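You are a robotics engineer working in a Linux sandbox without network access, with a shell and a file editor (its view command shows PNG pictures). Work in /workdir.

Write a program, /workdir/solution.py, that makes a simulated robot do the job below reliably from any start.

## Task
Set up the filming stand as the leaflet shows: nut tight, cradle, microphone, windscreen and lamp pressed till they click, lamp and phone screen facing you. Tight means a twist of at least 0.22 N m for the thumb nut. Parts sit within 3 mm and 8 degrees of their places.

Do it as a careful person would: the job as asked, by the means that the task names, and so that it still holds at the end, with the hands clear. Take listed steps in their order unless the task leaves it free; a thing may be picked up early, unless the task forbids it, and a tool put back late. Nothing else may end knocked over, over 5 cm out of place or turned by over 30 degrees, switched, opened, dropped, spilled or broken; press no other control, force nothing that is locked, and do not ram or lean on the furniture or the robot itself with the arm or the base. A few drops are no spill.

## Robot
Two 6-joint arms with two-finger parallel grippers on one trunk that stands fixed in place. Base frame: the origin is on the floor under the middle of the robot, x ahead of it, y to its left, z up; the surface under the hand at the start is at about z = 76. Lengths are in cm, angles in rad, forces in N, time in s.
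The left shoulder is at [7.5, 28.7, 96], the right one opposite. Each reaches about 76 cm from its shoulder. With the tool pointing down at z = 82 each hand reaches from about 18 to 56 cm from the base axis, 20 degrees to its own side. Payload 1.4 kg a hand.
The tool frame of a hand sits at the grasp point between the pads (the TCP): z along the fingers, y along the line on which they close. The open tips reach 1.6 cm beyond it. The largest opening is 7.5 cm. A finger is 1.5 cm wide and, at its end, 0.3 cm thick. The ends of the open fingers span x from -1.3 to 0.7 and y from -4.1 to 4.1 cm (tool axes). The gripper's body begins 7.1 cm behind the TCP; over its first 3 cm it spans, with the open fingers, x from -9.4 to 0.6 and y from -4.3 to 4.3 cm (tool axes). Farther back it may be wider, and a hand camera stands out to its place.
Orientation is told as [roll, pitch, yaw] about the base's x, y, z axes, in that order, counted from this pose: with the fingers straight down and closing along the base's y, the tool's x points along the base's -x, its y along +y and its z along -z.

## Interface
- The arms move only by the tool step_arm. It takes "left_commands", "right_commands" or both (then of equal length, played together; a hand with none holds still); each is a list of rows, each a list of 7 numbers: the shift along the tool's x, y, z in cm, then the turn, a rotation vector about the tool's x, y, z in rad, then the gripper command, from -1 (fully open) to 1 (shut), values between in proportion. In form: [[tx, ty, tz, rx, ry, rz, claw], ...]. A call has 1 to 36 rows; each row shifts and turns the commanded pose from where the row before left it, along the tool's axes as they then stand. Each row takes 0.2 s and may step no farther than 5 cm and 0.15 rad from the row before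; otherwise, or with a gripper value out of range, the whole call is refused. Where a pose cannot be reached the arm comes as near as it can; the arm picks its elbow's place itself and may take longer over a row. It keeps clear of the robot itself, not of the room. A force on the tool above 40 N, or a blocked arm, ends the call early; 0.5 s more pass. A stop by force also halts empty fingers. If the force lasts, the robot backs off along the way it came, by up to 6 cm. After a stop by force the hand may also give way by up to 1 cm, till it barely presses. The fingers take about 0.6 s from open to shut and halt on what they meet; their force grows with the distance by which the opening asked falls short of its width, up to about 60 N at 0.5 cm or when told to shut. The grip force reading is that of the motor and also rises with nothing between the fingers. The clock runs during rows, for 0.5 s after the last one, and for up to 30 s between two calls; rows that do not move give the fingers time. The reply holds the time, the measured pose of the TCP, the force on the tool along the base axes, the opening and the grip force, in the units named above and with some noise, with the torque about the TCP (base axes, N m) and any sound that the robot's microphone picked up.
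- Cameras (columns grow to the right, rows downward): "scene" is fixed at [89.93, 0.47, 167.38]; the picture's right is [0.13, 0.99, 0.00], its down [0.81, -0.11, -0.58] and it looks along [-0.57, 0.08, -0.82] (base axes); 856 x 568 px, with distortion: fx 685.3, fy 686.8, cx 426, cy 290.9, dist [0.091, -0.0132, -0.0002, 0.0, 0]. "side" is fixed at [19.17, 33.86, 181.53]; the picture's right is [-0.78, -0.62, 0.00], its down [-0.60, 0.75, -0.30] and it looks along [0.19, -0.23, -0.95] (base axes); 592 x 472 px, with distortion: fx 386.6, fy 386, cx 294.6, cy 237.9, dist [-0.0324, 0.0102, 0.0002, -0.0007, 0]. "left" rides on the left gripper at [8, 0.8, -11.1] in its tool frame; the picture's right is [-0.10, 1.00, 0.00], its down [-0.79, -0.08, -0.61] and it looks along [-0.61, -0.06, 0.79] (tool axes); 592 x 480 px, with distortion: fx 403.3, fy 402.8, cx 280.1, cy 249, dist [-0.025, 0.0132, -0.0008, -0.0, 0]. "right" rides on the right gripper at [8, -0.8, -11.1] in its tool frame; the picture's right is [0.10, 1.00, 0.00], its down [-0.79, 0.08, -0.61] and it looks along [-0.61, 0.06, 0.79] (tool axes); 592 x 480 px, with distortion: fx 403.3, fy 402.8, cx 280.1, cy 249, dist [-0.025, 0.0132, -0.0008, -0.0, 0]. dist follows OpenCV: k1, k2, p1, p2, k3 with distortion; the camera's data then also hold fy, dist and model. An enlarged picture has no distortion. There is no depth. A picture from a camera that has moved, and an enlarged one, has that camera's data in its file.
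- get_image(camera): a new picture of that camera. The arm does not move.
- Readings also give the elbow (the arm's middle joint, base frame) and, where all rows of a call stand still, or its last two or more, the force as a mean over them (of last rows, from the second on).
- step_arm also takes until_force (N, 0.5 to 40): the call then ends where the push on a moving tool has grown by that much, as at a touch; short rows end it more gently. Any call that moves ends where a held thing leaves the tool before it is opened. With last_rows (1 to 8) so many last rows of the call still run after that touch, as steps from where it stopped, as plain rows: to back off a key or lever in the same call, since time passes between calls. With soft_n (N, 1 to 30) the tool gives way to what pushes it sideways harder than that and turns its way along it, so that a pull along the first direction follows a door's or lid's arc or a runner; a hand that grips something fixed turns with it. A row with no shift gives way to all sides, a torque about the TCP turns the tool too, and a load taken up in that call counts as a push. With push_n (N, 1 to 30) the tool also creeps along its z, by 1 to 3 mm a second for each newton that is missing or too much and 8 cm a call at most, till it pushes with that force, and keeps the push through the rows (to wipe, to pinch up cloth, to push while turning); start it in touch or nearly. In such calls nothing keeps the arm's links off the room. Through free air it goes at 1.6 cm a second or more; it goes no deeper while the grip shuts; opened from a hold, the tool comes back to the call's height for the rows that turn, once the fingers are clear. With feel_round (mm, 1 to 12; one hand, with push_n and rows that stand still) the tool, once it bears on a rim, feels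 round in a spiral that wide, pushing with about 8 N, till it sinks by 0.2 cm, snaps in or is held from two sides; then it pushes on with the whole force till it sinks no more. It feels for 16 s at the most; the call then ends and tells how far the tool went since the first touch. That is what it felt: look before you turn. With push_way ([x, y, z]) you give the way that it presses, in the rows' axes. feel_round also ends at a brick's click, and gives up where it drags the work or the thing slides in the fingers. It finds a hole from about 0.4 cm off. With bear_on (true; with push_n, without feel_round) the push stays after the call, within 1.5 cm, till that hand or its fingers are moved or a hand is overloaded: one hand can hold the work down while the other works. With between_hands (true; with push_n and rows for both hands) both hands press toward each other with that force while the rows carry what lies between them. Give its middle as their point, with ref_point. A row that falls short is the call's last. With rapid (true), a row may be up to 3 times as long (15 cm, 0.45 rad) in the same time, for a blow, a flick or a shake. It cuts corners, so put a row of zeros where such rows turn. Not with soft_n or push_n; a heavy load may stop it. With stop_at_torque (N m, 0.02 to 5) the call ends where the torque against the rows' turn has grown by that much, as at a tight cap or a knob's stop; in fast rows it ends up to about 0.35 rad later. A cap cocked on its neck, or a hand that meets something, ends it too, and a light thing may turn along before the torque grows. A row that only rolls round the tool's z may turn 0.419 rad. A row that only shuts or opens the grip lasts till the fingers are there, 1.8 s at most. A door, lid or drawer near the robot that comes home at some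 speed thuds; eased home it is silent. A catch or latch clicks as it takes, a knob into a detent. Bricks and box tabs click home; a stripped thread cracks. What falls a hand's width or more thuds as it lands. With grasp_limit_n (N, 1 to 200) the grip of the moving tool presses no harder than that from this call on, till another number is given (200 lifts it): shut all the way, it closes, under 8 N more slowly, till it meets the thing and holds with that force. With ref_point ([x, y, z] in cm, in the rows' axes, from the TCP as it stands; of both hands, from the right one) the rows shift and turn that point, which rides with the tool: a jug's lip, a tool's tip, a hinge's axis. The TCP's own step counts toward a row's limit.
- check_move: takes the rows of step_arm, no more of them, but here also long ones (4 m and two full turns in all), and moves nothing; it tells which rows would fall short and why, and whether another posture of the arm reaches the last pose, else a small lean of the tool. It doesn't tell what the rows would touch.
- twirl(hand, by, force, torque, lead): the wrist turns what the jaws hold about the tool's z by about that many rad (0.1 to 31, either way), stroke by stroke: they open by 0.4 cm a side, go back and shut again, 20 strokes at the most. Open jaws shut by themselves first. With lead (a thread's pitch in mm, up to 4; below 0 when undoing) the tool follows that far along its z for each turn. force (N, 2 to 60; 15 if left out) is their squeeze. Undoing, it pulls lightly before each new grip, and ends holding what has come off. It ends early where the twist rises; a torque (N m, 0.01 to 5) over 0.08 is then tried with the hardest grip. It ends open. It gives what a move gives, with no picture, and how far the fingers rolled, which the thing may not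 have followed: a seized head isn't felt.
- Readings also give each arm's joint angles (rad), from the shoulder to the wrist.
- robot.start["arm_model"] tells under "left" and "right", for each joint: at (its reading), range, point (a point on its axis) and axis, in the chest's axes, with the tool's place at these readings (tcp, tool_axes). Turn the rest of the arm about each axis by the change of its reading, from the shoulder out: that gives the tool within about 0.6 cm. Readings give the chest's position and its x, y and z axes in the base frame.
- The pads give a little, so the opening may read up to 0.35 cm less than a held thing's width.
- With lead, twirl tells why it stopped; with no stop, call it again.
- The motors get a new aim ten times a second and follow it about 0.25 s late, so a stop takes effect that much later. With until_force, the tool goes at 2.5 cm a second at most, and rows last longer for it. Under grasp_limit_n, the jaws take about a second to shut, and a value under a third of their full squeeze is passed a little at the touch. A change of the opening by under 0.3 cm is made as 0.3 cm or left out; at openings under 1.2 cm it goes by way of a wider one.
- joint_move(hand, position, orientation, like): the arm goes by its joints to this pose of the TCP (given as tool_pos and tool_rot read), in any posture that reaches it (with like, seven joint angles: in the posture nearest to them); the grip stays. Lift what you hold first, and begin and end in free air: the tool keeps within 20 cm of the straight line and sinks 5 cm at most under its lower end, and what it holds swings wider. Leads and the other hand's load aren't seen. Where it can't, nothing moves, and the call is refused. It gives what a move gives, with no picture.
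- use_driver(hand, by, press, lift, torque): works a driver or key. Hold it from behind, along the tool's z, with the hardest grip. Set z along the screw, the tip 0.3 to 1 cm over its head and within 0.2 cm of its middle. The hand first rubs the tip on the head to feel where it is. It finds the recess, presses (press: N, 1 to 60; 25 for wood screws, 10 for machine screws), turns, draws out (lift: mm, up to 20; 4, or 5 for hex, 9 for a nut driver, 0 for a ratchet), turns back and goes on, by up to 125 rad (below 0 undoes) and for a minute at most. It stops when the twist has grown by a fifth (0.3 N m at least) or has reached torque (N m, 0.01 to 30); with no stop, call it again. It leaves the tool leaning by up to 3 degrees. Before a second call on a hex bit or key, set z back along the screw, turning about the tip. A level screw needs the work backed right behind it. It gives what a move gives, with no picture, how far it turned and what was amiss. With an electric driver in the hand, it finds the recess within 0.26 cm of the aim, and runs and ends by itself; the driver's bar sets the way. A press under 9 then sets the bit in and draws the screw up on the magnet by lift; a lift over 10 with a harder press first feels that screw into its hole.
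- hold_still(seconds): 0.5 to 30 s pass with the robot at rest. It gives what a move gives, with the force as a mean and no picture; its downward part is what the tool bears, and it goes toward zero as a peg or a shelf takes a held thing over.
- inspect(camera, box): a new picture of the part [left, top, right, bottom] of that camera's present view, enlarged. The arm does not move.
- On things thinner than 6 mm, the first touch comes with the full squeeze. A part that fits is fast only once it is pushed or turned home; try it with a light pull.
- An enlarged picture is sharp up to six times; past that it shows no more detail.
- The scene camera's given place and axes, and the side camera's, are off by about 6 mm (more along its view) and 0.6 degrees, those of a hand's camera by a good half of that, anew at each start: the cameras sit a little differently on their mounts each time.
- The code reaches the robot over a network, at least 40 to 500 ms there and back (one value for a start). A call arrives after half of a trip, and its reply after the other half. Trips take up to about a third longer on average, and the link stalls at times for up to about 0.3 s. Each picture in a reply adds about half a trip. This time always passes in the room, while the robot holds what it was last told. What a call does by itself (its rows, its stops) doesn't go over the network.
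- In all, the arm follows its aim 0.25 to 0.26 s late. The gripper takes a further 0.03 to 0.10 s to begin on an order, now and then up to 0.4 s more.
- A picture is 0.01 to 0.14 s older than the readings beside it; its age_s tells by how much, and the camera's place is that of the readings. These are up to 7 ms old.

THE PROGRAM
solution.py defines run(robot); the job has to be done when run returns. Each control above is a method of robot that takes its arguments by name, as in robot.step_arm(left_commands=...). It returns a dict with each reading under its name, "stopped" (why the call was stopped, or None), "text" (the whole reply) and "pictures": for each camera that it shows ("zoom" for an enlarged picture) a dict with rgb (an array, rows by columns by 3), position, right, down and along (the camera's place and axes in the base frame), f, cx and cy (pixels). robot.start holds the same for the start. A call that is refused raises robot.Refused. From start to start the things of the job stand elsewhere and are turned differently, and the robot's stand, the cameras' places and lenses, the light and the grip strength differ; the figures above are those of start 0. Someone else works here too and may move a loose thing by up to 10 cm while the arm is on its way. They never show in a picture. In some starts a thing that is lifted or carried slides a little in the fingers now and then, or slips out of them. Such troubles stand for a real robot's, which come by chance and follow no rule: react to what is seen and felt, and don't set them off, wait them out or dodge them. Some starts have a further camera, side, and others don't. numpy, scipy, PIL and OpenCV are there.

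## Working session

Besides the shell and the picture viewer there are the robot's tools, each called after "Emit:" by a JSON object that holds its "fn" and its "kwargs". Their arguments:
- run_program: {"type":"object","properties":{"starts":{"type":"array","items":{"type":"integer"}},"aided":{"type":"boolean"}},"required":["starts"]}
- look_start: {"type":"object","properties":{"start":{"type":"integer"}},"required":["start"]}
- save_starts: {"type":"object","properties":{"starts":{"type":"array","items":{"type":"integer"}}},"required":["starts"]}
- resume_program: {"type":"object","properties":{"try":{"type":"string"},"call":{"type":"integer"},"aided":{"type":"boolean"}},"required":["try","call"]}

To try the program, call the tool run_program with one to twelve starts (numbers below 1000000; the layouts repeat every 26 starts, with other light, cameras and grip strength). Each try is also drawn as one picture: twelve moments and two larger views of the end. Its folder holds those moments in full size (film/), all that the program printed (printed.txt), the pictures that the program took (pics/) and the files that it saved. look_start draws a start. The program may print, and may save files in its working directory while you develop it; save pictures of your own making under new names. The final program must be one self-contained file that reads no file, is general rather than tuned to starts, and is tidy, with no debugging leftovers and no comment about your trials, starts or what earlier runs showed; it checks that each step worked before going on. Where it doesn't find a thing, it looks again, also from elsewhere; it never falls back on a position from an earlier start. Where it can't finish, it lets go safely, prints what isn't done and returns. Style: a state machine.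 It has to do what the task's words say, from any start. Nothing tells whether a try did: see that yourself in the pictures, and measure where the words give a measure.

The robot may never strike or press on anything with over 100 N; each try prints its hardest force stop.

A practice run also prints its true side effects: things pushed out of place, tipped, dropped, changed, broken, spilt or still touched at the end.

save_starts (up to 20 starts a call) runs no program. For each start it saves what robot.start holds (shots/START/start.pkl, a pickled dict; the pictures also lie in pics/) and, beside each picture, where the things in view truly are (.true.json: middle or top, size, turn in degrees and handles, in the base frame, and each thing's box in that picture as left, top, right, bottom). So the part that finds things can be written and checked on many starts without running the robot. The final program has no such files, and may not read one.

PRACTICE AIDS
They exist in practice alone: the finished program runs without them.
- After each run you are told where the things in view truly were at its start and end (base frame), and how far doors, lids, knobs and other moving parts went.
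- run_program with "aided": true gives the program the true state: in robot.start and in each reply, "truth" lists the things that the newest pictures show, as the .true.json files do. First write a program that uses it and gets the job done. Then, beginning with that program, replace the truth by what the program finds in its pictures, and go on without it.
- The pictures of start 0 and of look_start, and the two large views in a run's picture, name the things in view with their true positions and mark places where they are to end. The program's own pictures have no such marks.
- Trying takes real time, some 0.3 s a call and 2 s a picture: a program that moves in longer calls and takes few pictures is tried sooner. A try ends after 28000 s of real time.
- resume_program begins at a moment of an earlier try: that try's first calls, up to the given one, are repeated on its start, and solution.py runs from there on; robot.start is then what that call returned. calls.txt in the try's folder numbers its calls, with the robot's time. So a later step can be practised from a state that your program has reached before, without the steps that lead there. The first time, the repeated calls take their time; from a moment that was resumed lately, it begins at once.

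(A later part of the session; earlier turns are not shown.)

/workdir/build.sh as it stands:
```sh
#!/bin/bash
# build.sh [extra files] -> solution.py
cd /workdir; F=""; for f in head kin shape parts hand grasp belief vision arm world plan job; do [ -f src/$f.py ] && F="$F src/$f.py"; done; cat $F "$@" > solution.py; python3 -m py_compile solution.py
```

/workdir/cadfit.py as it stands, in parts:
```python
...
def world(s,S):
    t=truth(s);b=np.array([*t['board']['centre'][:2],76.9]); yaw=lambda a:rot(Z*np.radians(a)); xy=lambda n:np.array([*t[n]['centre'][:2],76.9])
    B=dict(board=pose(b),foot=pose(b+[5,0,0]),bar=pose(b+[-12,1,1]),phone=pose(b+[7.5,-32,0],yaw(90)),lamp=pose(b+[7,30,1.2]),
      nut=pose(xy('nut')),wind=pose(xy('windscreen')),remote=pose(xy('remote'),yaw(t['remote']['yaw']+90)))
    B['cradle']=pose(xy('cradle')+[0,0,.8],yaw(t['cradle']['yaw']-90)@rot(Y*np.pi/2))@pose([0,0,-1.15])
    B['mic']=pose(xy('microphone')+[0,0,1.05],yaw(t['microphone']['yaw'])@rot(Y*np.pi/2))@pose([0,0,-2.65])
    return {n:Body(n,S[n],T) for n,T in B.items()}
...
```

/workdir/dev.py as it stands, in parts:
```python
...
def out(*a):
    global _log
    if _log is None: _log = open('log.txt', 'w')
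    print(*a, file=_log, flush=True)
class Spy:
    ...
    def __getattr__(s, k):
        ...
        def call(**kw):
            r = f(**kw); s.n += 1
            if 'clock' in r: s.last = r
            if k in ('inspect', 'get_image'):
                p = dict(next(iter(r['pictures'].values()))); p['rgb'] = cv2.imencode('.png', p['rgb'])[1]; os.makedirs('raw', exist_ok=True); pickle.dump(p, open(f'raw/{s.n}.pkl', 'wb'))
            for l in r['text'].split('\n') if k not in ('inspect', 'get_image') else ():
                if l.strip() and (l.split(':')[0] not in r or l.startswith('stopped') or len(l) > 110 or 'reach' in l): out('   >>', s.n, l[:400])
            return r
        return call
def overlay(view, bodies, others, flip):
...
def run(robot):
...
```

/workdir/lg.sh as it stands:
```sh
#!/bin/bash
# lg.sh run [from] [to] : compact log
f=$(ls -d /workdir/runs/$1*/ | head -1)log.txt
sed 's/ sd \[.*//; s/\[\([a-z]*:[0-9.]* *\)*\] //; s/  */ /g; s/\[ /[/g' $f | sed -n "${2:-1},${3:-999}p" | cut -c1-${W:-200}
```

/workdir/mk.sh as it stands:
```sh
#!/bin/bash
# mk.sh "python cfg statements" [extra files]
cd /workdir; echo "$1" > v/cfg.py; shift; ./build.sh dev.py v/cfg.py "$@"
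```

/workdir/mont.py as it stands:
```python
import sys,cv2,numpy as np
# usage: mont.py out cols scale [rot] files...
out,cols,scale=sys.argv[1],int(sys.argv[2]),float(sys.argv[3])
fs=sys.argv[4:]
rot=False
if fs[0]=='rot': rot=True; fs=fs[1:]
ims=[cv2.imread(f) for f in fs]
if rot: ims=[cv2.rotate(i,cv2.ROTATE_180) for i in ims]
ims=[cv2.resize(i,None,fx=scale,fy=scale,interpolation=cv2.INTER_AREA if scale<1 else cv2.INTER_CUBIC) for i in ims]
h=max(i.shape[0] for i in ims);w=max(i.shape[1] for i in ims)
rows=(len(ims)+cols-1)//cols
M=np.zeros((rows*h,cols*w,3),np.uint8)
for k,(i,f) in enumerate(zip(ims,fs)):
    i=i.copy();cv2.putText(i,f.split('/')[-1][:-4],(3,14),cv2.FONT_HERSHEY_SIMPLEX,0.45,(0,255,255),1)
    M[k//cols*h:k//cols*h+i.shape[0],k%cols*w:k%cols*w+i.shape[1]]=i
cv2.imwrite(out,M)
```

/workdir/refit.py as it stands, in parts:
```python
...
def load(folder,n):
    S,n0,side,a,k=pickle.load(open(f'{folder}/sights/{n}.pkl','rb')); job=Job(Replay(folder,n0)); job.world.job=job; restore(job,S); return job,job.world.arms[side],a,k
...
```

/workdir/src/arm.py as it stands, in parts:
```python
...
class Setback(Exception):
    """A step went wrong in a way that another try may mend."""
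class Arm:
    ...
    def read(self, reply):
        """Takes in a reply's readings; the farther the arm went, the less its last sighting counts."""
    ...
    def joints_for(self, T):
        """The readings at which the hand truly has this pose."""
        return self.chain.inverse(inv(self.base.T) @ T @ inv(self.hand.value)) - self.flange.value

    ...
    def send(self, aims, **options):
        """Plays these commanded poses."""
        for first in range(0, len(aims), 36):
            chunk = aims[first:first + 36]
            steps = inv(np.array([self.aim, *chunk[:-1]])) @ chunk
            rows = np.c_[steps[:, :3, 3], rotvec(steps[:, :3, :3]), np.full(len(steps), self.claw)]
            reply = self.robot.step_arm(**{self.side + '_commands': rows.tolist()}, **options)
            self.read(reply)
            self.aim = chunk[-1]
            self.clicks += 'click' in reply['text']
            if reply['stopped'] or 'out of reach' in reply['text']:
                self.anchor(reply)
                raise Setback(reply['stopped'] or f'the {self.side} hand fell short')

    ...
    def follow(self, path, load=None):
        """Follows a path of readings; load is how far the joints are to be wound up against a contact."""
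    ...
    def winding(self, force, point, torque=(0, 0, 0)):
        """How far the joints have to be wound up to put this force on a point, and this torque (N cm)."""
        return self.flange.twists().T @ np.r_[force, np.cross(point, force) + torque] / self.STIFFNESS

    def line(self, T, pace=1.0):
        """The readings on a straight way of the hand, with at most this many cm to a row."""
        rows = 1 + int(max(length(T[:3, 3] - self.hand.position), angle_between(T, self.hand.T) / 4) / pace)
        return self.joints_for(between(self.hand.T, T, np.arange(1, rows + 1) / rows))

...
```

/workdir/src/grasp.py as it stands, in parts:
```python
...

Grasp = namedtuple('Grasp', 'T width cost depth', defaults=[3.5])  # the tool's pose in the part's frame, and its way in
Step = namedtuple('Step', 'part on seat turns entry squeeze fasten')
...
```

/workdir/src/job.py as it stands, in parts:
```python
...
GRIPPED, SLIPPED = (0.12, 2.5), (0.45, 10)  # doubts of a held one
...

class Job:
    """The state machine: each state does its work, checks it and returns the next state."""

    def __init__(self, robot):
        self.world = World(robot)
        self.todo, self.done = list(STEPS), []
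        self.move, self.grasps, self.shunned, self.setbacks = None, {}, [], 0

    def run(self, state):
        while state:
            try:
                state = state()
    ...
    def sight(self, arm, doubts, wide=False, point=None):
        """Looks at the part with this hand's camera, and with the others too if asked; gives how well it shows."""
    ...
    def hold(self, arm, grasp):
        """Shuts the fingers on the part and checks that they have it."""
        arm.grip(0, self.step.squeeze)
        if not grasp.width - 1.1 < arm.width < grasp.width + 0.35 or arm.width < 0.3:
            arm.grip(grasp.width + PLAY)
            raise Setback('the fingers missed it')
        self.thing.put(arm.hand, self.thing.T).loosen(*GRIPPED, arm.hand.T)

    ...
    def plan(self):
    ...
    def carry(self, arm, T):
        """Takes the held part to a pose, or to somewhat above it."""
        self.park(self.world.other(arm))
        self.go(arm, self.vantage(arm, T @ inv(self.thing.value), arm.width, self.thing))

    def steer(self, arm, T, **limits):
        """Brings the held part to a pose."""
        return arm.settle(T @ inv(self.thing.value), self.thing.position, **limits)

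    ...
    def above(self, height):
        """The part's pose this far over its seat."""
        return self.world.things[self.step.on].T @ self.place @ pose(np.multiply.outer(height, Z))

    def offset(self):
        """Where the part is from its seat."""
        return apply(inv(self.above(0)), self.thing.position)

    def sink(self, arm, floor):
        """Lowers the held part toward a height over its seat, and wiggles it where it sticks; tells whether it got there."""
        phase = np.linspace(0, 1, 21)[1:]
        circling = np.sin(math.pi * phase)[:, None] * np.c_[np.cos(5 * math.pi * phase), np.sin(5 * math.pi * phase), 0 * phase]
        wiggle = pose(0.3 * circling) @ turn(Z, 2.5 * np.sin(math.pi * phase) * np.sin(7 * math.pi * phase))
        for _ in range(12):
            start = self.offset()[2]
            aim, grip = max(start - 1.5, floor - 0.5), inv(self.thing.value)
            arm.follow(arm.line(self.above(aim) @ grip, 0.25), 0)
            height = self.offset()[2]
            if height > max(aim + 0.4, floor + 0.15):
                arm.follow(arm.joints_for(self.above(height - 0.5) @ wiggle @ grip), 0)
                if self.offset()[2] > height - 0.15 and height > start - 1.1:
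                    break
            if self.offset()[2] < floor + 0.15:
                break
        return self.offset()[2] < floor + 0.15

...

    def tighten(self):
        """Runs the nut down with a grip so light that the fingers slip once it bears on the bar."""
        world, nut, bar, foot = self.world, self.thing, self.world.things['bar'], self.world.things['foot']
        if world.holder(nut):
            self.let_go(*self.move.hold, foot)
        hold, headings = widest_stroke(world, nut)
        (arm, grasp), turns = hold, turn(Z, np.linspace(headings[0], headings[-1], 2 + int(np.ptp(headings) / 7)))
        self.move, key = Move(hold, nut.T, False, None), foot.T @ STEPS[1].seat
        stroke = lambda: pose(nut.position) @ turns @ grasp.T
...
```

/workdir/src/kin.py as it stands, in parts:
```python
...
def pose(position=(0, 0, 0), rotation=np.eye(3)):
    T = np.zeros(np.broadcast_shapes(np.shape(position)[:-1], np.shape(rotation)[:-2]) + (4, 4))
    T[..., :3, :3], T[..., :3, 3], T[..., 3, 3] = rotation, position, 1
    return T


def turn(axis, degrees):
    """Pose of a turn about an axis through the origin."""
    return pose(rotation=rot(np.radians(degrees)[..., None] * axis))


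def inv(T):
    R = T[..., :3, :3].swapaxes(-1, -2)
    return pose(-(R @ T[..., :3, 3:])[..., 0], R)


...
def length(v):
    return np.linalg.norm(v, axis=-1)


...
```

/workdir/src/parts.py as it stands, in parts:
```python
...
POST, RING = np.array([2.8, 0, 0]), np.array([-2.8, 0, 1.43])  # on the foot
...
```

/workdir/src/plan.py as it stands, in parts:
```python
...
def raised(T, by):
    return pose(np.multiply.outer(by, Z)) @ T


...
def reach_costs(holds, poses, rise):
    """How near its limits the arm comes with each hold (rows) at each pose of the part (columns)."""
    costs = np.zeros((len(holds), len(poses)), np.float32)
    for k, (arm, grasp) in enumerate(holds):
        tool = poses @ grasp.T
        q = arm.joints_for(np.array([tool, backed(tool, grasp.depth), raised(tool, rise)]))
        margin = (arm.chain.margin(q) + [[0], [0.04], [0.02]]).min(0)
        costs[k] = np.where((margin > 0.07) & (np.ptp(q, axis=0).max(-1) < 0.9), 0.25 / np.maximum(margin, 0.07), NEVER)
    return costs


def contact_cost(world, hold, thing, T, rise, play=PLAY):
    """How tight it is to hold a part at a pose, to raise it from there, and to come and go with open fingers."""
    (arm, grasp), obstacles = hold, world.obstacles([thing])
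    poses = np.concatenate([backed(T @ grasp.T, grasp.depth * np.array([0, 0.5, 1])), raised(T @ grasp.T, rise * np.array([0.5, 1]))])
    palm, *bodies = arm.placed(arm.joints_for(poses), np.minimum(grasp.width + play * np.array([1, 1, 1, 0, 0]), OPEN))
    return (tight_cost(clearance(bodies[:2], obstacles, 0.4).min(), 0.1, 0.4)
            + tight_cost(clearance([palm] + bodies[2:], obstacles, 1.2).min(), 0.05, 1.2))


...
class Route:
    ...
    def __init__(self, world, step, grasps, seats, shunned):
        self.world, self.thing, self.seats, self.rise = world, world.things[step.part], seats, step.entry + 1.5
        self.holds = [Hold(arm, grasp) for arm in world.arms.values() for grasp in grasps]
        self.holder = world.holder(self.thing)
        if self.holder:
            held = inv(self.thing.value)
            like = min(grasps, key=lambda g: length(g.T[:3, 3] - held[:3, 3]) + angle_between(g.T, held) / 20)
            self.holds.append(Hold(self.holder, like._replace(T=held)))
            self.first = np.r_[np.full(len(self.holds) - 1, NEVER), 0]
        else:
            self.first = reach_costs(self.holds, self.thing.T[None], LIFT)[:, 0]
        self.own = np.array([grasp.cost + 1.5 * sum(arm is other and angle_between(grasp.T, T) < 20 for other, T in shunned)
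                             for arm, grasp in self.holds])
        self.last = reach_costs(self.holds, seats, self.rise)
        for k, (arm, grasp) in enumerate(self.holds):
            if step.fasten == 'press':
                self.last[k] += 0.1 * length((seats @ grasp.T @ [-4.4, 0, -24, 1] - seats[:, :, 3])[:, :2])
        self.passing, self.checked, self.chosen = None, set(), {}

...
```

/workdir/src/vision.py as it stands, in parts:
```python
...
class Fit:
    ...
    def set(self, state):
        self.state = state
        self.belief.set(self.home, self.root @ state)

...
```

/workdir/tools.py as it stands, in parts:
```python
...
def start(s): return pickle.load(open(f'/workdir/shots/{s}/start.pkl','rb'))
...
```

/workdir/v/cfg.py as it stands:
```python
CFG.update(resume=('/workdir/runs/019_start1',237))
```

View /workdir/v/a.jpg

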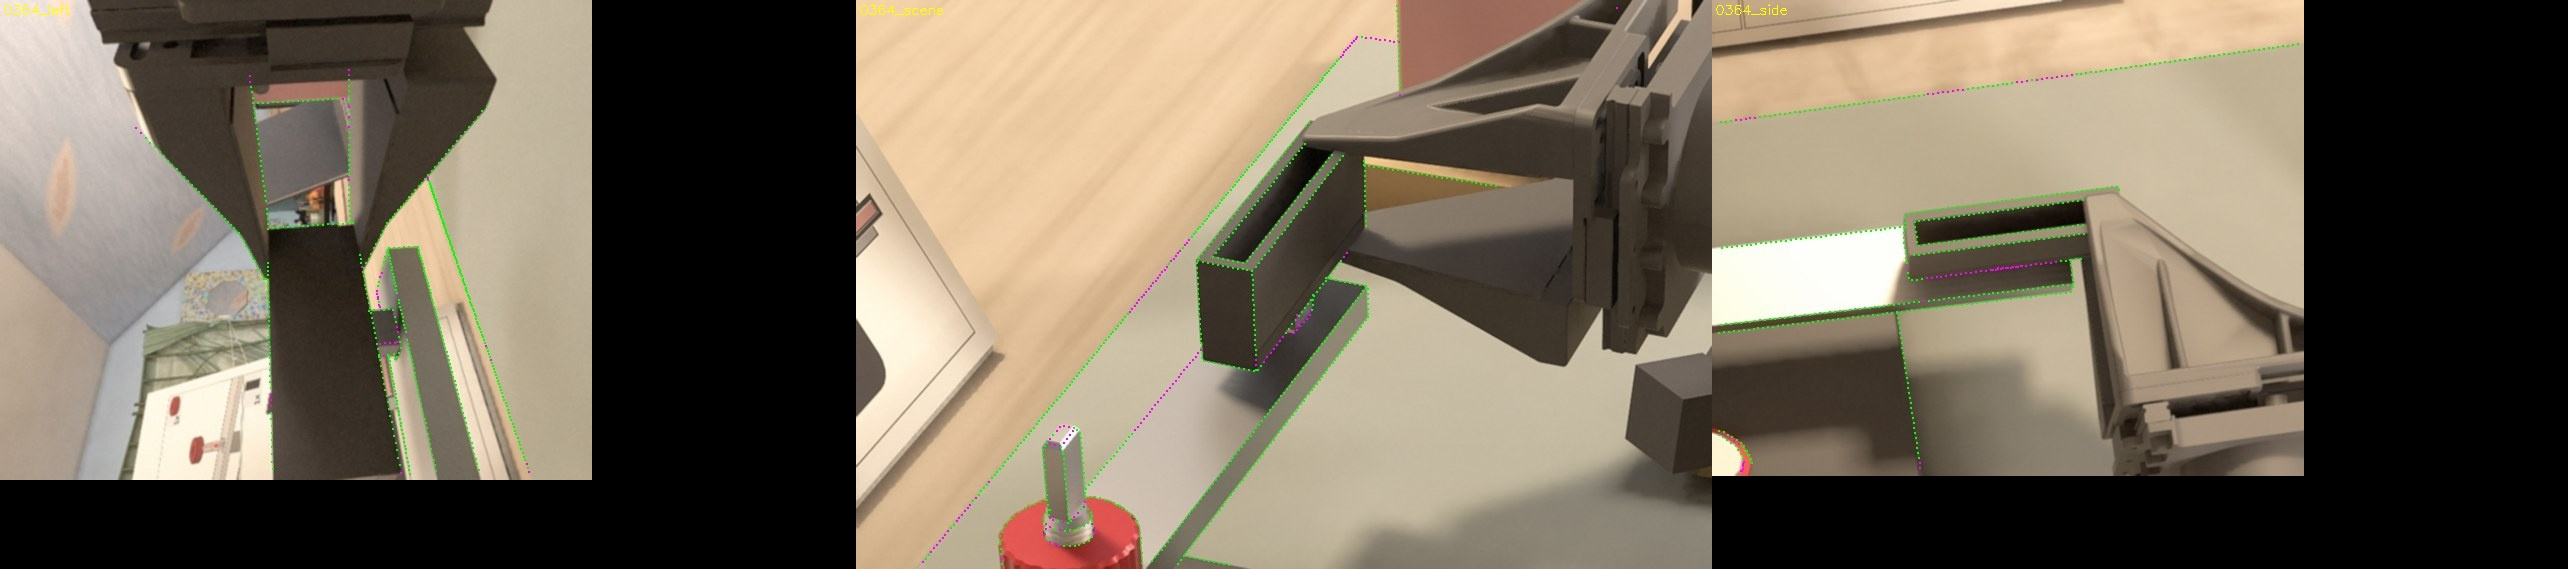

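```bash
cd /workdir && cat > exp.py <<'E'
def experiment(job, spy):
    job.plan()
    step, thing, arm = job.step, job.thing, job.move.hold.arm
    job.place = inv(job.world.things[step.on].T) @ job.move.goal
    job.carry(arm, job.above(step.entry + 1.0))
    job.sight(arm, [GRIPPED, SLIPPED], wide=True, point=thing.position)
    job.steer(arm, job.above(step.entry + 0.3))
    job.sight(arm, [(0.02, 0.4), GRIPPED], wide=True, point=thing.position)
    job.steer(arm, job.above(step.entry + 0.25), tries=2)
    grip = inv(thing.value)
    phase = np.linspace(0, 1, 25)[1:]
    circling = np.sin(math.pi * phase)[:, None] * np.c_[np.cos(5 * math.pi * phase), np.sin(5 * math.pi * phase), 0 * phase]
    arm.follow(arm.line(job.above(step.entry - 0.2) @ grip, 0.15), 0)
    newton = arm.winding(-Z, thing.position)
    def probe(force, h):
        for d in (X, -X, Y, -Y, 0 * X):
            arm.follow(arm.joints_for(np.array([pose(0.5 * d) @ job.above(h) @ grip] * 2)), force * newton)
            job.sight(arm, [(0.02, 0.4), GRIPPED], point=thing.position)
    probe(1.5, 0.75)
    before = 1.5
    for force in (3, 5, 8, 11, 14, 17, 20, 23):
        h = job.offset()[2]
        arm.follow(arm.joints_for(np.array([job.above(h) @ grip] * 3)), np.outer(np.linspace(before, force, 3), newton)); before = force
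        if arm.clicks: break
        if force < 9:
            arm.follow(arm.joints_for(job.above(h) @ pose(0.4 * circling) @ grip), force * newton)
        job.sight(arm, [(0.02, 0.4), GRIPPED], point=thing.position)
    arm.follow(arm.joints_for(np.array([job.above(0) @ grip] * 8)), np.outer(np.linspace(before, 0, 8), newton))
    job.sight(arm, [(0.02, 0.4), GRIPPED], wide=True, point=thing.position)
    if arm.clicks: job.run(job.release)
E
./mk.sh "CFG.update(resume=('/workdir/runs/021_start1',290), stop_at=('microphone','seat'))" exp.py
```

```text
(no output)
```

Emit:
{"fn": "resume_program", "kwargs": {"try": "021_start1", "call": 290}}

```text
start 1: the program ran to its end; ended at 616 s after 47 calls; force stops 0; side effects: rig cradle is still touched; picture: runs/022_start1/film.png
truly, at the start (base frame, cm): shutter remote middle [38.5, -27.2, 77.5], turned -168.0 degrees; cross bar middle [30.0, 4.0, 78.4], turned -90.0 degrees; pink phone middle [49.5, -27.0, 84.2], turned 0.0 degrees; thumb nut middle [44.1, -19.3, 77.6], turned 135.0 degrees; phone cradle middle [30.4, -26.4, 77.7], turned -86.0 degrees; microphone middle [45.0, 27.9, 77.9], turned 15.0 degrees; foam windscreen middle [31.0, 31.3, 78.9], turned -55.0 degrees; small ring lamp middle [49.0, 35.0, 87.6], turned -90.0 degrees; filming stand work board middle [42.0, 5.0, 78.0], turned -90.0 degrees; filming stand foot middle [47.0, 5.0, 82.6], turned -90.0 degrees
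truly, at the end (base frame, cm): shutter remote middle [44.2, 4.9, 78.9], turned -91.0 degrees; cross bar middle [49.8, 3.0, 83.4], turned -91.0 degrees; pink phone middle [49.5, -27.0, 84.2], turned 0.0 degrees; thumb nut middle [49.8, 5.0, 84.6], turned -170.0 degrees; phone cradle middle [49.5, -8.5, 85.0], turned 88.0 degrees; microphone middle [44.8, 28.5, 78.0], turned 105.0 degrees; foam windscreen middle [31.0, 31.3, 78.9], turned -55.0 degrees; small ring lamp middle [49.0, 35.0, 87.6], turned -90.0 degrees; filming stand foot middle [47.0, 5.0, 82.6], turned -90.0 degrees; filming stand work board middle [42.0, 5.0, 78.0], turned -90.0 degrees; leaflet middle [72.0, 5.0, 89.3], turned -90.0 degrees
```

```bash
cd /workdir && ./lg.sh 022 | sed 's/v167 inhand \(\[[^]]*\]mm \[[^]]*\]\)/\1/' | tail -36; cat runs/022_start1/printed.txt
```

```text
 299 settle False in 4 err [0.9 0.8 1.5] 0.4deg margin 0.28
 302 see cradle 0.82 [-0.7 0.6 0. ]mm [-0.1 -0.2 0.2] toseat [0.2 1.3 13. ]mm [0.1 -0.1 0. ]
 303 settle True in 1 err [0.6 0.1 0.6] 0.3deg margin 0.29
 304 push rows 4 F [-0.5 2.2 2.1] M [0.04 0.03 -0.05] w 3.13 off [-1.2 -1.7 9. ]
 305 push rows 2 F [-2.1 3.2 3.2] M [-0.01 -0.02 0.07] w 3.13 off [1.7 -0.3 8.2]
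 306 see cradle 0.79 [-0. 0.1 0.1]mm [0.1 0.1 0. ] toseat [1.6 -0.2 8. ]mm [0.4 -0.5 0.5]
 307 push rows 2 F [2. -3.4 -0.6] M [0.06 -0.05 -0.05] w 3.13 off [-2.6 -1.2 8.2]
 308 see cradle 0.83 [-0.1 0. 0. ]mm [0. 0. 0.1] toseat [-2.1 -1.4 8.1]mm [-0. -0.2 -0.5]
 309 push rows 2 F [1.8 -3.1 -0.3] M [0.05 -0.02 -0.01] w 3.13 off [-0.1 1.7 8.1]
 310 see cradle 0.84 [0. 0.1 0. ]mm [0.1 0.1 -0.1] toseat [-0.7 1.3 7.6]mm [0.3 0.3 -0.9]
 311 push rows 2 F [-1.5 4.3 3. ] M [0.02 -0.04 -0.02] w 3.13 off [-2.1 -2.3 7.2]
 312 see cradle 0.83 [-0. -0. -0.]mm [-0. 0.1 -0. ] toseat [-1.3 -2.5 7.8]mm [-0.3 0. 0.5]
 313 push rows 2 F [2.2 -2.6 0.7] M [0.08 -0.01 0.04] w 3.13 off [0.7 0.2 8.3]
 314 see cradle 0.85 [-0. 0. 0.]mm [-0. 0. 0.] toseat [0. 0.7 7.3]mm [-0.5 -0.1 -0.1]
 315 push rows 3 F [-0.2 -0.8 1.4] M [0.08 -0.04 0. ] w 3.13 off [-1.6 -1.1 7.2]
 316 push rows 24 F [-1.3 2.3 3.6] M [0.06 -0.06 -0.03] w 3.13 off [-2.1 -1.2 5.9]
 317 see cradle 0.84 [0.1 -0. 0. ]mm [0. -0. -0.1] toseat [-1.1 -1.2 7.1]mm [0.8 0.2 -0.3]
 318 push rows 3 F [-1.2 0.1 5.8] M [0.15 -0.07 0.02] w 3.13 off [0.5 0.7 6.5]
 319 push rows 24 F [-1.1 1.4 6.3] M [0.09 -0.02 0.01] w 3.13 off [-1.5 -1.7 5.5]
 320 see cradle 0.86 [-0. 0. 0.]mm [-0. 0. 0.1] toseat [-0.7 -0.6 5.9]mm [0.7 0.3 0.1]
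 321 push rows 3 F [0.5 -2. 6.6] M [0.25 -0.07 0. ] w 3.13 off [0.8 0.6 5.5]
 322 push rows 24 F [-1.6 2.3 8.3] M [0.24 -0.12 -0.03] w 3.13 off [-1.6 -1. 4.1]
 323 see cradle 0.84 [-0.1 0. 0. ]mm [-0. -0.1 0.2] toseat [-0.6 -0.5 4.8]mm [1. 0.4 0. ]
 324 push rows 3 F [-1.6 0.8 11.5] M [0.31 -0.06 -0.04] w 3.13 off [0.8 1.4 3.8]
 325 see cradle 0.85 [0.1 0. 0. ]mm [0.1 0. -0.1] toseat [0.3 1.7 4.5]mm [-0. -0.1 0.3]
 326 push rows 3 F [1.2 -0.4 11.9] M [0.45 -0.15 -0.01] w 3.13 off [-1.2 -1.4 3.9]
 327 see cradle 0.86 [0. 0. 0.]mm [0. 0. -0.] toseat [-0.5 -0.9 4.1]mm [0.2 0.2 0.2]
 328 push rows 3 F [0.4 -1.6 15. ] M [0.48 -0.26 -0.02] w 3.13 off [-0.3 0.7 -1.2]
 329 see cradle 0.70 [0.2 0. 0.1]mm [0.1 -0.1 -0.1] toseat [0.2 -0.2 0.2]mm [0.1 0.3 -0.5]
 330 push rows 3 F [0.1 -0.7 20.3] M [0.62 0.05 0.01] w 3.13 off [0.5 0.7 -2.2]
 331 see cradle 0.82 [-0. 0. 0.1]mm [0.1 -0.1 0. ] toseat [-0.2 0.4 -2.5]mm [0.5 -0.1 -0.1]
 332 push rows 3 F [0.3 1.6 21.3] M [0.64 -0.05 -0.08] w 3.13 off [-0.2 0.1 -3.2]
 333 see cradle 0.84 [0. 0.1 0. ]mm [0.1 -0. 0. ] toseat [-0.3 -0. -2.5]mm [0.4 0.1 0.1]
 334 push rows 8 F [1.3 -1.7 0.6] M [-0.02 0.02 0. ] w 3.13 off [1.3 0.3 5. ]
 337 see cradle 0.50 [-0.3 0.6 0.1]mm [0.1 -0.8 -0.5] toseat [-0.9 2.1 6.5]mm [-0. -1.9 -0.6]
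== 337 end clock 615 real 224 cpu 8
```

```bash
cd /workdir && grep -c . runs/022_start1/calls.txt; sed -n '326,334p' runs/022_start1/calls.txt; grep -h '>>' runs/*/log.txt | cut -c1-200 | sed 's/>> [0-9]* //' | sort | uniq -c | sort -rn | head; grep -il -E 'sound|heard|thud' runs/*/*.txt | head; python3 mont.py v/a.jpg 3 0.8 runs/022_start1/ov/0337_*.jpg
```

```text
337
326 607.1 s step_arm
327 607.1 s get_image
328 608.7 s step_arm
329 608.8 s get_image
330 610.4 s step_arm
331 610.7 s get_image
332 612.4 s step_arm
333 612.4 s get_image
334 615.0 s step_arm
      1    stopped in row 35 (right hand): the held thing left the tool; the commanded pose is now the measured one
      1    stopped in row 26 (right hand): the held thing left the tool; the commanded pose is now the measured one
```

View /workdir/v/a.jpg

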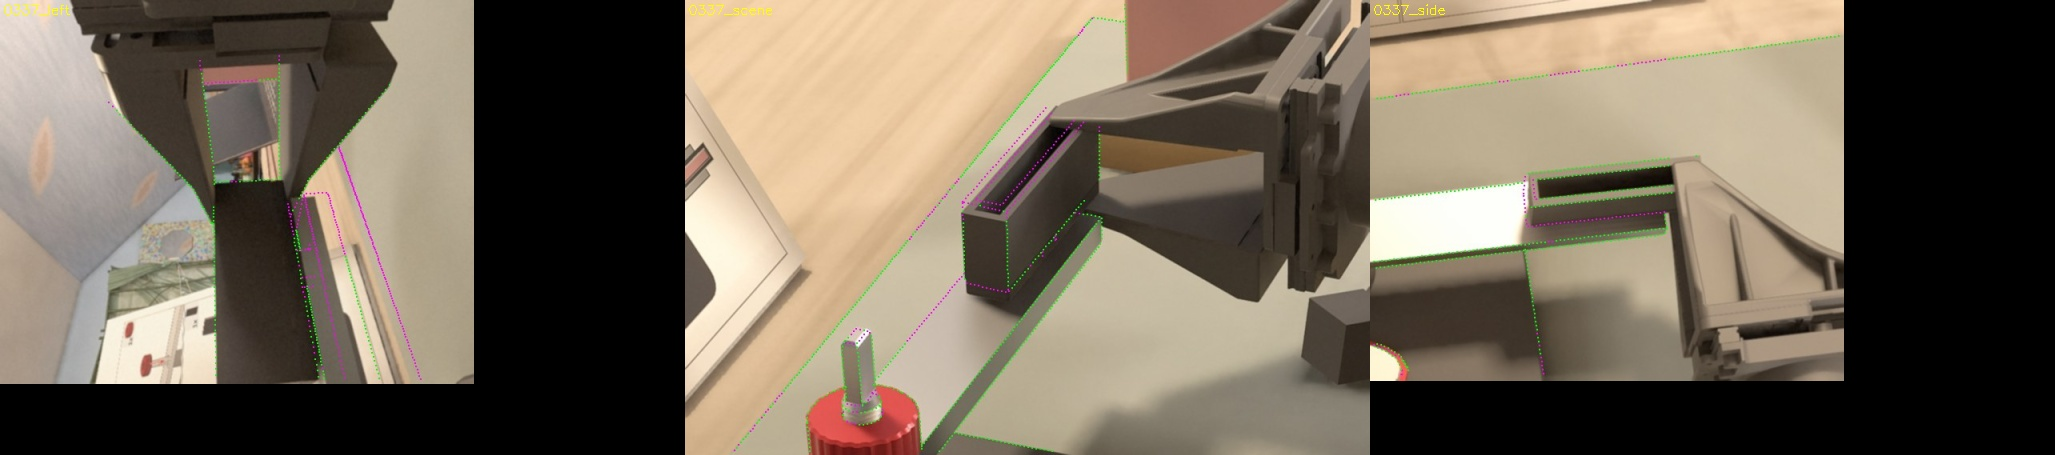

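```bash
cd /workdir && python3 - <<'E'
s=open('src/job.py').read()
a=s.index("    def sink(self"); b=s.index("    def tighten(self")
s=s[:a]+'''    def bear(self, arm, force, shifts):
        """Presses the held part down where it is, while it is shifted about."""
        poses = self.above(self.offset()[2]) @ shifts @ inv(self.thing.value)
        arm.follow(arm.joints_for(poses), arm.winding(-force * Z, self.thing.position))

    def sink(self, arm, floor):
        """Lowers the held part toward a height over its seat, and wiggles it where it sticks."""
        for _ in range(8):
            aim = max(self.offset()[2] - 1.5, floor - 0.2)
            arm.follow(arm.line(self.above(aim) @ inv(self.thing.value), 0.25), 0)
            stuck = self.offset()[2]
            if stuck > aim + 0.35 or aim < floor:
                for force in (2.0, 4.0):
                    if self.offset()[2] > max(floor + 0.08, stuck - 0.3):
                        self.bear(arm, force, WIGGLE)
                if self.offset()[2] > stuck - 0.3 or self.offset()[2] < floor + 0.15:
                    break
        self.bear(arm, 0.5, pose(np.zeros((2, 3))))

    def seat(self):
        step, thing, arm = self.step, self.thing, self.move.hold.arm
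        self.place = inv(self.world.things[step.on].T) @ self.move.goal
        self.carry(arm, self.above(step.entry + 1.0))
        self.sight(arm, [GRIPPED, SLIPPED], wide=True, point=thing.position)
        height = step.entry
        for attempt in range(4):
            self.steer(arm, self.above(height + 0.3), tries=3)
            self.sight(arm, [(0.02, 0.4), GRIPPED], wide=True, point=thing.position)
            self.steer(arm, self.above(height + 0.25), tries=2)
            self.sink(arm, step.snug)
            self.sight(arm, [(0.05, 1.0), SLIPPED], wide=True, point=thing.position)
            height = self.offset()[2]
            if height < step.snug + 0.17 and length(self.offset()[:2]) < 0.2:
                return getattr(self, step.fasten or 'release')
        raise Setback('it does not go into its place')

    def press(self):
        thing, arm = self.thing, self.move.hold.arm
        clicks, home = arm.clicks, arm.joints_for(raised(arm.hand.T, -self.offset()[2]))
        newton = arm.winding(-Z, thing.position)
        for force in range(6, 28, 3):
            arm.follow([home] * 3, np.outer(force - np.arange(3)[::-1], newton))
            if arm.clicks > clicks:
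                break
        arm.follow([home] * 6, np.outer(np.linspace(force, 1, 7)[1:], newton))
        self.sight(arm, [GRIPPED, SLIPPED], wide=True, point=thing.position)
        if self.offset()[2] > 0.3:
            raise Setback('it did not click')
        return self.release

'''+s[b:]
s=s.replace("\n\n\nclass Job:",'''
PHASE = np.linspace(0, math.pi, 21)[1:]
WIGGLE = (pose(0.35 * np.sin(PHASE)[:, None] * np.c_[np.cos(5 * PHASE), np.sin(5 * PHASE), 0 * PHASE])
          @ turn(Z, 2.5 * np.sin(PHASE) * np.sin(7 * PHASE)))


class Job:''')
open('src/job.py','w').write(s)
s=open('src/grasp.py').read()
a=s.index("Step = "); b=s.index("LEANS =")
s=s[:a]+'''Step = namedtuple('Step', 'part on seat turns entry snug squeeze fasten')
LYING = turn(Y, 90)
RESTS = dict(remote=pose(), nut=pose(), windscreen=pose(),
             cradle=pose([-1.58, 0, 0.795]) @ LYING, microphone=pose([-2.0, 0, 1.03]) @ LYING)
STEPS = [  # seat on the part that bears it; turns that look alike; heights at which it meets and binds; grip in N
    Step('remote', 'foot', pose(RING), 1, 0.4, 0.0, 20, None),
    Step('bar', 'foot', pose(POST + 6.07 * Z), 1, 5.33, 0.0, 60, None),
    Step('nut', 'foot', pose(POST + 8.1 * Z), 24, 3.3, 0.0, 20, 'tighten'),
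    Step('cradle', 'bar', pose([0, -13.47, 1]), 2, 0.85, 0.58, 45, 'press'),
    Step('microphone', 'bar', pose([0, 10.5, 1]), 24, 0.85, 0.58, 45, 'press'),
    Step('windscreen', 'microphone', pose(3.6 * Z), 24, 2.65, 1.5, 12, 'press'),
    Step('phone', 'cradle', pose(0.35 * Z), 1, 2.8, 0.0, 40, None),
    Step('lamp', 'foot', pose(POST + 9.0 * Z), 1, 2.4, 1.2, 50, 'press')]
'''+s[b:]
open('src/grasp.py','w').write(s)
d=open('dev.py').read()
a=d.index("                if l.strip() and"); b=d.index("\n",a)
d=d[:a]+"                if l.strip() and l.split(':')[0] not in s.start and 'joints allow' not in l or l.startswith('stopped'): out('   >>', s.n, l[:400])"+d[b:]
d=d.replace("            return r\n        return call","            if set(r) - set(s.start) - {'stopped', 'text', 'pictures'}: out('   keys', set(r) - set(s.start))\n            return r\n        return call")
open('dev.py','w').write(d)
E
python3 -c "
import pickle; S=pickle.load(open('/workdir/runs/021_start1/start.pkl','rb')); print(list(S))"
./mk.sh "CFG.update(resume=('/workdir/runs/021_start1',290))"
```

```text
['stopped', 'text', 'clock', 'left_tool_pos', 'left_tool_rot', 'left_wrist_force', 'left_ft_torque', 'left_grip_width', 'left_grasp_force', 'left_joint angles', 'left_elbow', 'right_tool_pos', 'right_tool_rot', 'right_wrist_force', 'right_ft_torque', 'right_grip_width', 'right_grasp_force', 'right_joint angles', 'right_elbow', 'chest position', 'chest axes', 'pictures', 'arm_model']
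```

Emit:
{"fn": "resume_program", "kwargs": {"try": "021_start1", "call": 290}}

```text
start 1: the program ran to its end; ended at 643 s after 53 calls; force stops 0; side effects: rig mic is still touched; picture: runs/023_start1/film.png
truly, at the start (base frame, cm): shutter remote middle [38.5, -27.2, 77.5], turned -168.0 degrees; cross bar middle [30.0, 4.0, 78.4], turned -90.0 degrees; pink phone middle [49.5, -27.0, 84.2], turned 0.0 degrees; thumb nut middle [44.1, -19.3, 77.6], turned 135.0 degrees; phone cradle middle [30.4, -26.4, 77.7], turned -86.0 degrees; microphone middle [45.0, 27.9, 77.9], turned 15.0 degrees; foam windscreen middle [31.0, 31.3, 78.9], turned -55.0 degrees; small ring lamp middle [49.0, 35.0, 87.6], turned -90.0 degrees; filming stand work board middle [42.0, 5.0, 78.0], turned -90.0 degrees; filming stand foot middle [47.0, 5.0, 82.6], turned -90.0 degrees
truly, at the end (base frame, cm): shutter remote middle [44.2, 4.9, 78.9], turned -91.0 degrees; cross bar middle [49.8, 3.0, 83.4], turned -91.0 degrees; pink phone middle [49.5, -27.0, 84.2], turned 0.0 degrees; thumb nut middle [49.8, 5.0, 84.6], turned -170.0 degrees; phone cradle middle [49.5, -8.5, 85.1], turned 88.0 degrees; microphone middle [44.7, 28.6, 80.7], turned 105.0 degrees; foam windscreen middle [31.0, 31.3, 78.9], turned -55.0 degrees; small ring lamp middle [49.0, 35.0, 87.6], turned -90.0 degrees; filming stand foot middle [47.0, 5.0, 82.6], turned -90.0 degrees; filming stand work board middle [42.0, 5.0, 78.0], turned -90.0 degrees; leaflet middle [72.0, 5.0, 89.3], turned -90.0 degrees
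microphone: no hold takes the microphone to its place
microphone: no hold takes the microphone to its place
microphone: no hold takes the microphone to its place
```

```bash
cd /workdir && ./lg.sh 023 | sed 's/inhand //' | head -46
```

```text
== 290 cradle plan clock 553 real 0 cpu 1
 route L3.2[-1.1 -3.2 1.6] [33.6 4.7 81.6] h-180 l1 > [48.5 -11.5 85. ] h-1 l90 cost 4.8
== 290 cradle seat clock 553 real 0 cpu 1
 keys {"left joints allow a turn about the tool's z of"}
 keys {"left joints allow a turn about the tool's z of"}
 keys {'taken'}
 keys {'6.00 times; it has an f, cx and cy of its own'}
 keys {'5.96 times; it has an f, cx and cy of its own'}
 295 see cradle 0.90 v167 [0.3 -0.3 0.1]mm [0.1 -0.3 -0.1] toseat [-1.7 -2.9 36.4]mm [-0.1 -0.3 -1.3]
 keys {"left joints allow a turn about the tool's z of"}
 keys {"left joints allow a turn about the tool's z of"}
 297 settle True in 2 err [0. 0.3 -1.4] 0.3deg margin 0.29
 keys {'taken'}
 keys {'6.00 times; it has an f, cx and cy of its own'}
 keys {'5.96 times; it has an f, cx and cy of its own'}
 300 see cradle 0.83 v167 [-0.1 0.2 0. ]mm [-0. -0.1 0.1] toseat [-0.2 0.8 9.6]mm [0.1 -0.2 -0.2]
 keys {"left joints allow a turn about the tool's z of"}
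 301 settle True in 1 err [0.4 0.1 -0.9] 0.3deg margin 0.29
 keys {"left joints allow a turn about the tool's z of"}
 302 push rows 3 F [-0.5 2.2 1.3] M [0.03 -0.01 -0.01] w 3.13 off [-0.9 -2.4 8.5]
 keys {"left joints allow a turn about the tool's z of"}
 303 push rows 20 F [1.4 -2. 0.8] M [0.08 0.02 -0.01] w 3.13 off [-1.5 -2.4 7.9]
 keys {"left joints allow a turn about the tool's z of"}
 304 push rows 20 F [1. -0.3 2.1] M [0.2 -0.03 0.01] w 3.13 off [-1.2 -2.5 5.8]
 >> 305 left_mean force: [1.09, -2.28, -0.72]
 >> 305 right_mean force: [1.16, 0.29, 1.12]
 keys {'left_mean force', 'right_mean force', "left joints allow a turn about the tool's z of"}
 305 push rows 2 F [1.5 -2.1 -0.4] M [0.06 -0.02 0.03] w 3.13 off [0.3 0. 6.8]
 keys {'taken'}
 keys {'6.00 times; it has an f, cx and cy of its own'}
 keys {'5.96 times; it has an f, cx and cy of its own'}
 308 see cradle 0.83 v167 [0. 0. 0.]mm [0.1 0.1 -0.1] toseat [0.2 -0.4 6.1]mm [0.1 -0.1 -0.3]
== 308 cradle press clock 583 real 67 cpu 4
 keys {"left joints allow a turn about the tool's z of"}
 309 push rows 3 F [-2.4 1. 6.7] M [0.14 -0.05 0.05] w 3.13 off [0.2 -0.8 3.7]
 keys {"left joints allow a turn about the tool's z of"}
 310 push rows 3 F [-0.2 -0.1 9.2] M [0.3 -0.09 0.05] w 3.13 off [0.2 -1.3 2.5]
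 >> 311 heard: snap
 keys {'heard', "left joints allow a turn about the tool's z of"}
 311 push rows 3 F [0. 1.2 13.8] M [0.45 -0.15 -0.03] w 3.13 off [-0.1 -1. -3.3]
 keys {"left joints allow a turn about the tool's z of"}
 312 push rows 3 F [-1.1 0.3 13.6] M [0.43 -0.11 -0.02] w 3.13 off [0.1 -0.7 -3. ]
 keys {"left joints allow a turn about the tool's z of"}
 313 push rows 3 F [-0.6 -0.1 14.1] M [0.39 -0.09 -0.04] w 3.13 off [-0.3 -0.5 -3.9]
 keys {"left joints allow a turn about the tool's z of"}
 314 push rows 3 F [0.4 -1.1 18.3] M [0.57 -0.13 0.01] w 3.13 off [-0.9 -0. -6.5]
```

```bash
cd /workdir && python3 - <<'E'
d=open('dev.py').read()
d=d.replace("            if set(r) - set(s.start) - {'stopped', 'text', 'pictures'}: out('   keys', set(r) - set(s.start))\n","")
d=d.replace("and 'joints allow' not in l","and 'joints allow' not in l and 'mean force' not in l")
open('dev.py','w').write(d)
E
./lg.sh 023 | grep -v -E 'keys|mean force' | sed 's/inhand //' | tail -n +20 | head -28
```

```text
 314 push rows 3 F [0.4 -1.1 18.3] M [0.57 -0.13 0.01] w 3.13 off [-0.9 -0. -6.5]
 315 push rows 3 F [-0.1 -1.3 18.5] M [0.44 -0.05 -0.01] w 3.13 off [-0.8 -1.1 -6.9]
 316 push rows 3 F [-0.7 0.5 23.2] M [0.63 -0.12 -0.04] w 3.13 off [-1.2 -0.6 -8.9]
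 317 push rows 6 F [1.3 -0.9 -0.3] M [-0.08 0.07 -0.04] w 3.13 off [1. 0.1 0.9]
 320 see cradle 0.80 v167 [-0. 0.3 0.3]mm [0.5 0.1 -0.1] toseat [0.3 -0.3 0.4]mm [0.3 -0.3 -0.8]
== 320 cradle release clock 598 real 110 cpu 5
 325 see cradle 0.82 v167 toseat [-0. -0.5 0.5]mm [0.1 -0.3 -1. ]
== 325 microphone plan clock 602 real 119 cpu 6
 route L2.1[-0.8 0. 0.7] [42.9 28.2 78.3] h15 l44 > [30.4 -11.8 78.4] h-60 l44 _ R2.1[-1. 0. 2.7] [31.4 -13.5 78.6] h122 l15 > [49.2 15.2 86.1] h29 l75 cost 9.5
== 325 microphone pick clock 602 real 122 cpu 8
 330 see microphone 0.70 v91 togrip [-15.8 0.4 -72.7]mm [0.8 0.7 0.9]
 332 settle False in 2 err [4.4 -0.5 4.2] 1.1deg margin 0.52
 333 see microphone 0.59 v115 togrip [-5.8 -0.9 -33. ]mm [0.3 -0.3 0.7]
 335 settle True in 2 err [-0.8 0.4 -1.1] 0.3deg margin 0.57
 336 see microphone 0.62 v130 togrip [1.1 -1.7 0. ]mm [0.4 -0. -0.2]
 337 settle True in 1 err [-0.5 -0.5 -0.8] 0.3deg margin 0.57
 338 grip left 0.0 45 -> 2.0 42.6
 341 see microphone 0.68 v192 
== 341 microphone plan clock 634 real 155 cpu 13
 !! SETBACK no hold takes the microphone to its place
== 341 microphone recover clock 634 real 157 cpu 15
 342 grip left 0.0 45 -> 1.97 41.6
== 342 microphone plan clock 639 real 162 cpu 15
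 !! SETBACK no hold takes the microphone to its place
== 342 microphone recover clock 639 real 165 cpu 18
 343 grip left 0.0 45 -> 1.97 42.5
== 343 microphone plan clock 643 real 170 cpu 18
 !! SETBACK no hold takes the microphone to its place
```

```bash
cd /workdir && python3 - <<'E'
def sub(path, a, b):
    s=open(path).read(); assert s.count(a)==1, (path, a, s.count(a)); open(path,'w').write(s.replace(a,b))
sub('src/arm.py', "self.clicks += 'click' in reply['text']", "self.clicks += any(sound in str(reply.get('heard')) for sound in ('snap', 'click'))")
sub('src/grasp.py', "Grasp = namedtuple('Grasp', 'T width cost depth', defaults=[3.5])  # the tool's pose in the part's frame, and its way in",
 "Grasp = namedtuple('Grasp', 'T width cost depth slack', defaults=[3.5, 0.0])  # T is the tool's pose in the part's frame")
sub('src/plan.py', "like._replace(T=held)", "like._replace(T=held, slack=0.4)")
sub('src/plan.py', "0.4).min(), 0.1, 0.4)", "0.4).min(), 0.1 - grasp.slack, 0.4)")
sub('src/plan.py', "1.2).min(), 0.05, 1.2))", "1.2).min(), 0.05 - grasp.slack, 1.2))")
sub('src/plan.py', "(margin > 0.07) &", "(margin > 0.07 - 0.1 * grasp.slack) &")
E
./mk.sh "CFG.update(resume=('/workdir/runs/023_start1',341))"
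```

```text
(no output)
```

Emit:
{"fn": "resume_program", "kwargs": {"try": "023_start1", "call": 341}}

```text
start 1: the program ran to its end; ended at 762 s after 69 calls; force stops 0; side effects: none; picture: runs/024_start1/film.png
truly, at the start (base frame, cm): shutter remote middle [38.5, -27.2, 77.5], turned -168.0 degrees; cross bar middle [30.0, 4.0, 78.4], turned -90.0 degrees; pink phone middle [49.5, -27.0, 84.2], turned 0.0 degrees; thumb nut middle [44.1, -19.3, 77.6], turned 135.0 degrees; phone cradle middle [30.4, -26.4, 77.7], turned -86.0 degrees; microphone middle [45.0, 27.9, 77.9], turned 15.0 degrees; foam windscreen middle [31.0, 31.3, 78.9], turned -55.0 degrees; small ring lamp middle [49.0, 35.0, 87.6], turned -90.0 degrees; filming stand work board middle [42.0, 5.0, 78.0], turned -90.0 degrees; filming stand foot middle [47.0, 5.0, 82.6], turned -90.0 degrees
truly, at the end (base frame, cm): shutter remote middle [44.2, 4.9, 78.9], turned -91.0 degrees; cross bar middle [49.8, 3.0, 83.4], turned -91.0 degrees; pink phone middle [49.5, -27.0, 84.2], turned 0.0 degrees; thumb nut middle [49.8, 5.0, 84.6], turned -170.0 degrees; phone cradle middle [49.6, -8.5, 85.1], turned 88.0 degrees; microphone middle [50.0, 15.5, 86.6], turned -162.0 degrees; foam windscreen middle [31.9, 23.4, 78.9], turned -44.0 degrees; small ring lamp middle [49.0, 35.0, 87.6], turned -90.0 degrees; filming stand work board middle [42.0, 5.0, 78.0], turned -90.0 degrees; filming stand foot middle [47.0, 5.0, 82.6], turned -90.0 degrees
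windscreen: the fingers missed it
windscreen: the left arm has no free way
windscreen: the left arm has no free way
```

```bash
cd /workdir && ./lg.sh 024 | sed 's/inhand //' | head -70
```

```text
== 341 microphone plan clock 634 real 138 cpu 1
 route L2.1[-0.7 0. 0.6] [42.6 28.2 80.9] h17 l44 > [30.3 -19.6 78.3] h-61 l43 _ R2.1[-0.9 0. 2.9] [31.5 -21.7 78.6] h121 l30 > [49.4 15. 86.3] h44 l60 cost 9.6
== 341 microphone set_down clock 634 real 140 cpu 2
 344 see microphone 0.68 v192 [-0.2 0.1 0.1]mm [0.2 0.6 -0.2]
 346 settle False in 2 err [-1.7 0.6 -1.5] 0.3deg margin 0.82
 350 see microphone 0.72 v192 togrip [-18.5 3.5 -70.7]mm [-0.2 -2.3 -0.3]
== 350 microphone plan clock 655 real 170 cpu 4
 route R2.1[-0.9 0. 2.9] [31.4 -21.7 78.5] h121 l31 > [49.4 15. 86.3] h44 l60 cost 3.6
== 350 microphone pick clock 655 real 170 cpu 4
 356 see microphone 0.66 v192 togrip [6.8 5.9 -80. ]mm [-0.2 -0.6 -0.4]
 358 settle True in 2 err [0.5 0. -1. ] 0.3deg margin 0.62
 359 see microphone 0.73 v192 togrip [-0.8 1.9 -32.9]mm [-0. 0.3 0.2]
 360 settle True in 1 err [-1.5 -0.3 -0.8] 0.3deg margin 0.76
 361 see microphone 0.63 v192 togrip [-0.1 -1. 0.6]mm [0.2 0.2 0.1]
 361 settle True in 0 err [-1. -0.3 -0.5] 0.3deg margin 0.76
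 362 grip right 0.0 45 -> 1.97 41.6
 365 see microphone 0.79 v192 
== 365 microphone plan clock 683 real 198 cpu 5
 route R2.1[-0.9 -0. 2.8] [31.1 -21.7 81.5] h122 l31 > [49.3 15. 86.2] h44 l59 cost 2.8
== 365 microphone seat clock 683 real 198 cpu 5
 369 see microphone 0.71 v192 [-0.5 -0. 0. ]mm [0. 0.2 -1. ] toseat [-6.7 -1.1 32. ]mm [0. 1.5 -1.2]
 371 settle True in 2 err [-0.4 0.2 -0.3] 0.1deg margin 0.70
 373 see microphone 0.70 v192 [0.4 0.1 0. ]mm [0.1 -0. 0.3] toseat [-0.5 1.6 10.8]mm [-0. 0.2 0.4]
 375 settle False in 2 err [-0.5 1.5 0.5] 0.3deg margin 0.70
 376 push rows 4 F [0. -0.3 0.5] M [-0.04 0.02 0.02] w 1.97 off [1.1 -0.5 7.3]
 377 push rows 20 F [0. -0.7 0.7] M [0.02 -0.03 0.02] w 1.97 off [-0.4 1.9 1.8]
 378 push rows 2 F [-0.2 0.1 0.3] M [0.02 -0.03 -0.06] w 1.97 off [0.5 0.6 2.5]
 380 see microphone 0.67 v192 [0.1 -0.1 0. ]mm [-0.1 -0.1 -0.1] toseat [0.1 0.4 1.6]mm [-0.2 -0.2 -0.1]
== 380 microphone press clock 710 real 249 cpu 8
 381 push rows 3 F [-0.3 -0.1 7. ] M [-0.01 0.06 -0.02] w 1.97 off [-1.1 0.9 -1.1]
 382 push rows 3 F [-0.1 0. 9.8] M [0.02 -0.03 0.02] w 1.97 off [-1.4 0.9 -2.6]
 383 push rows 3 F [0.1 0.2 9.7] M [0.14 -0.05 -0.01] w 1.97 off [-3.3 0.7 -3.4]
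 384 push rows 3 F [0.5 0.9 13.2] M [0.08 0. 0.01] w 1.97 off [-3.9 3.1 -4.8]
 385 push rows 3 F [0.8 0.8 15.2] M [0.14 -0.08 0.02] w 1.97 off [-4.5 0.8 -6.5]
 >> 386 heard: snap
 386 push rows 3 F [1.1 1. 16.6] M [0.3 -0.17 0.04] w 1.97 off [-6.7 1.4 -10.5]
 387 push rows 6 F [-0.1 -1.5 2.1] M [0.04 0.15 0.02] w 1.97 off [1.1 -1.6 1.5]
 389 see microphone 0.66 v192 [0.2 0. 0.1]mm [0. -0.2 -1. ] toseat [0.2 0. 0.4]mm [0.2 -0.3 -1.3]
== 389 microphone release clock 721 real 281 cpu 9
 394 see microphone 0.64 v192 toseat [-0.1 0.7 0.2]mm [0.6 0. -1.4]
== 394 windscreen plan clock 725 real 289 cpu 10
 route L3.4[-0. -0.3 2.4] [30.8 31.1 79. ] h92 l12 > [49.7 15.7 89.4] h-17 l11 cost 1.3
== 394 windscreen pick clock 725 real 290 cpu 11
 401 see windscreen 0.85 togrip [-5.2 -2.7 -84.8]mm [0.1 0.5 0.4]
 403 settle False in 2 err [-1.6 -0.5 -1.4] 0.5deg margin 0.62
 404 see windscreen 0.00 togrip [1.2 0.6 -37.5]mm [-0.1 0.3 0.3]
 405 settle True in 1 err [-1.2 0.1 0.3] 0.1deg margin 0.64
 406 see windscreen 0.00 togrip [-0.2 0.3 -0.7]mm [0.2 0.3 0.1]
 406 settle True in 0 err [-0.3 0. 0.8] 0.4deg margin 0.64
 407 grip left 0.0 12 -> 0.0 0.2
 !! SETBACK the fingers missed it
== 408 windscreen recover clock 756 real 317 cpu 12
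== 408 windscreen plan clock 756 real 317 cpu 12
 route L3.4[-0. -0.3 2.4] [30.8 31.1 78.9] h92 l13 > [49.7 15.7 89.3] h-17 l11 cost 1.3
== 408 windscreen pick clock 756 real 318 cpu 12
 !! SETBACK the left arm has no free way
== 409 windscreen recover clock 757 real 322 cpu 16
== 409 windscreen plan clock 757 real 322 cpu 16
 route L3.4[-0. -0.3 2.4] [30.8 31.1 78.9] h92 l13 > [49.7 15.7 89.3] h-17 l11 cost 1.3
== 409 windscreen pick clock 757 real 323 cpu 16
 !! SETBACK the left arm has no free way
== 410 windscreen recover clock 762 real 330 cpu 20
== 410 end clock 762 real 330 cpu 20
```

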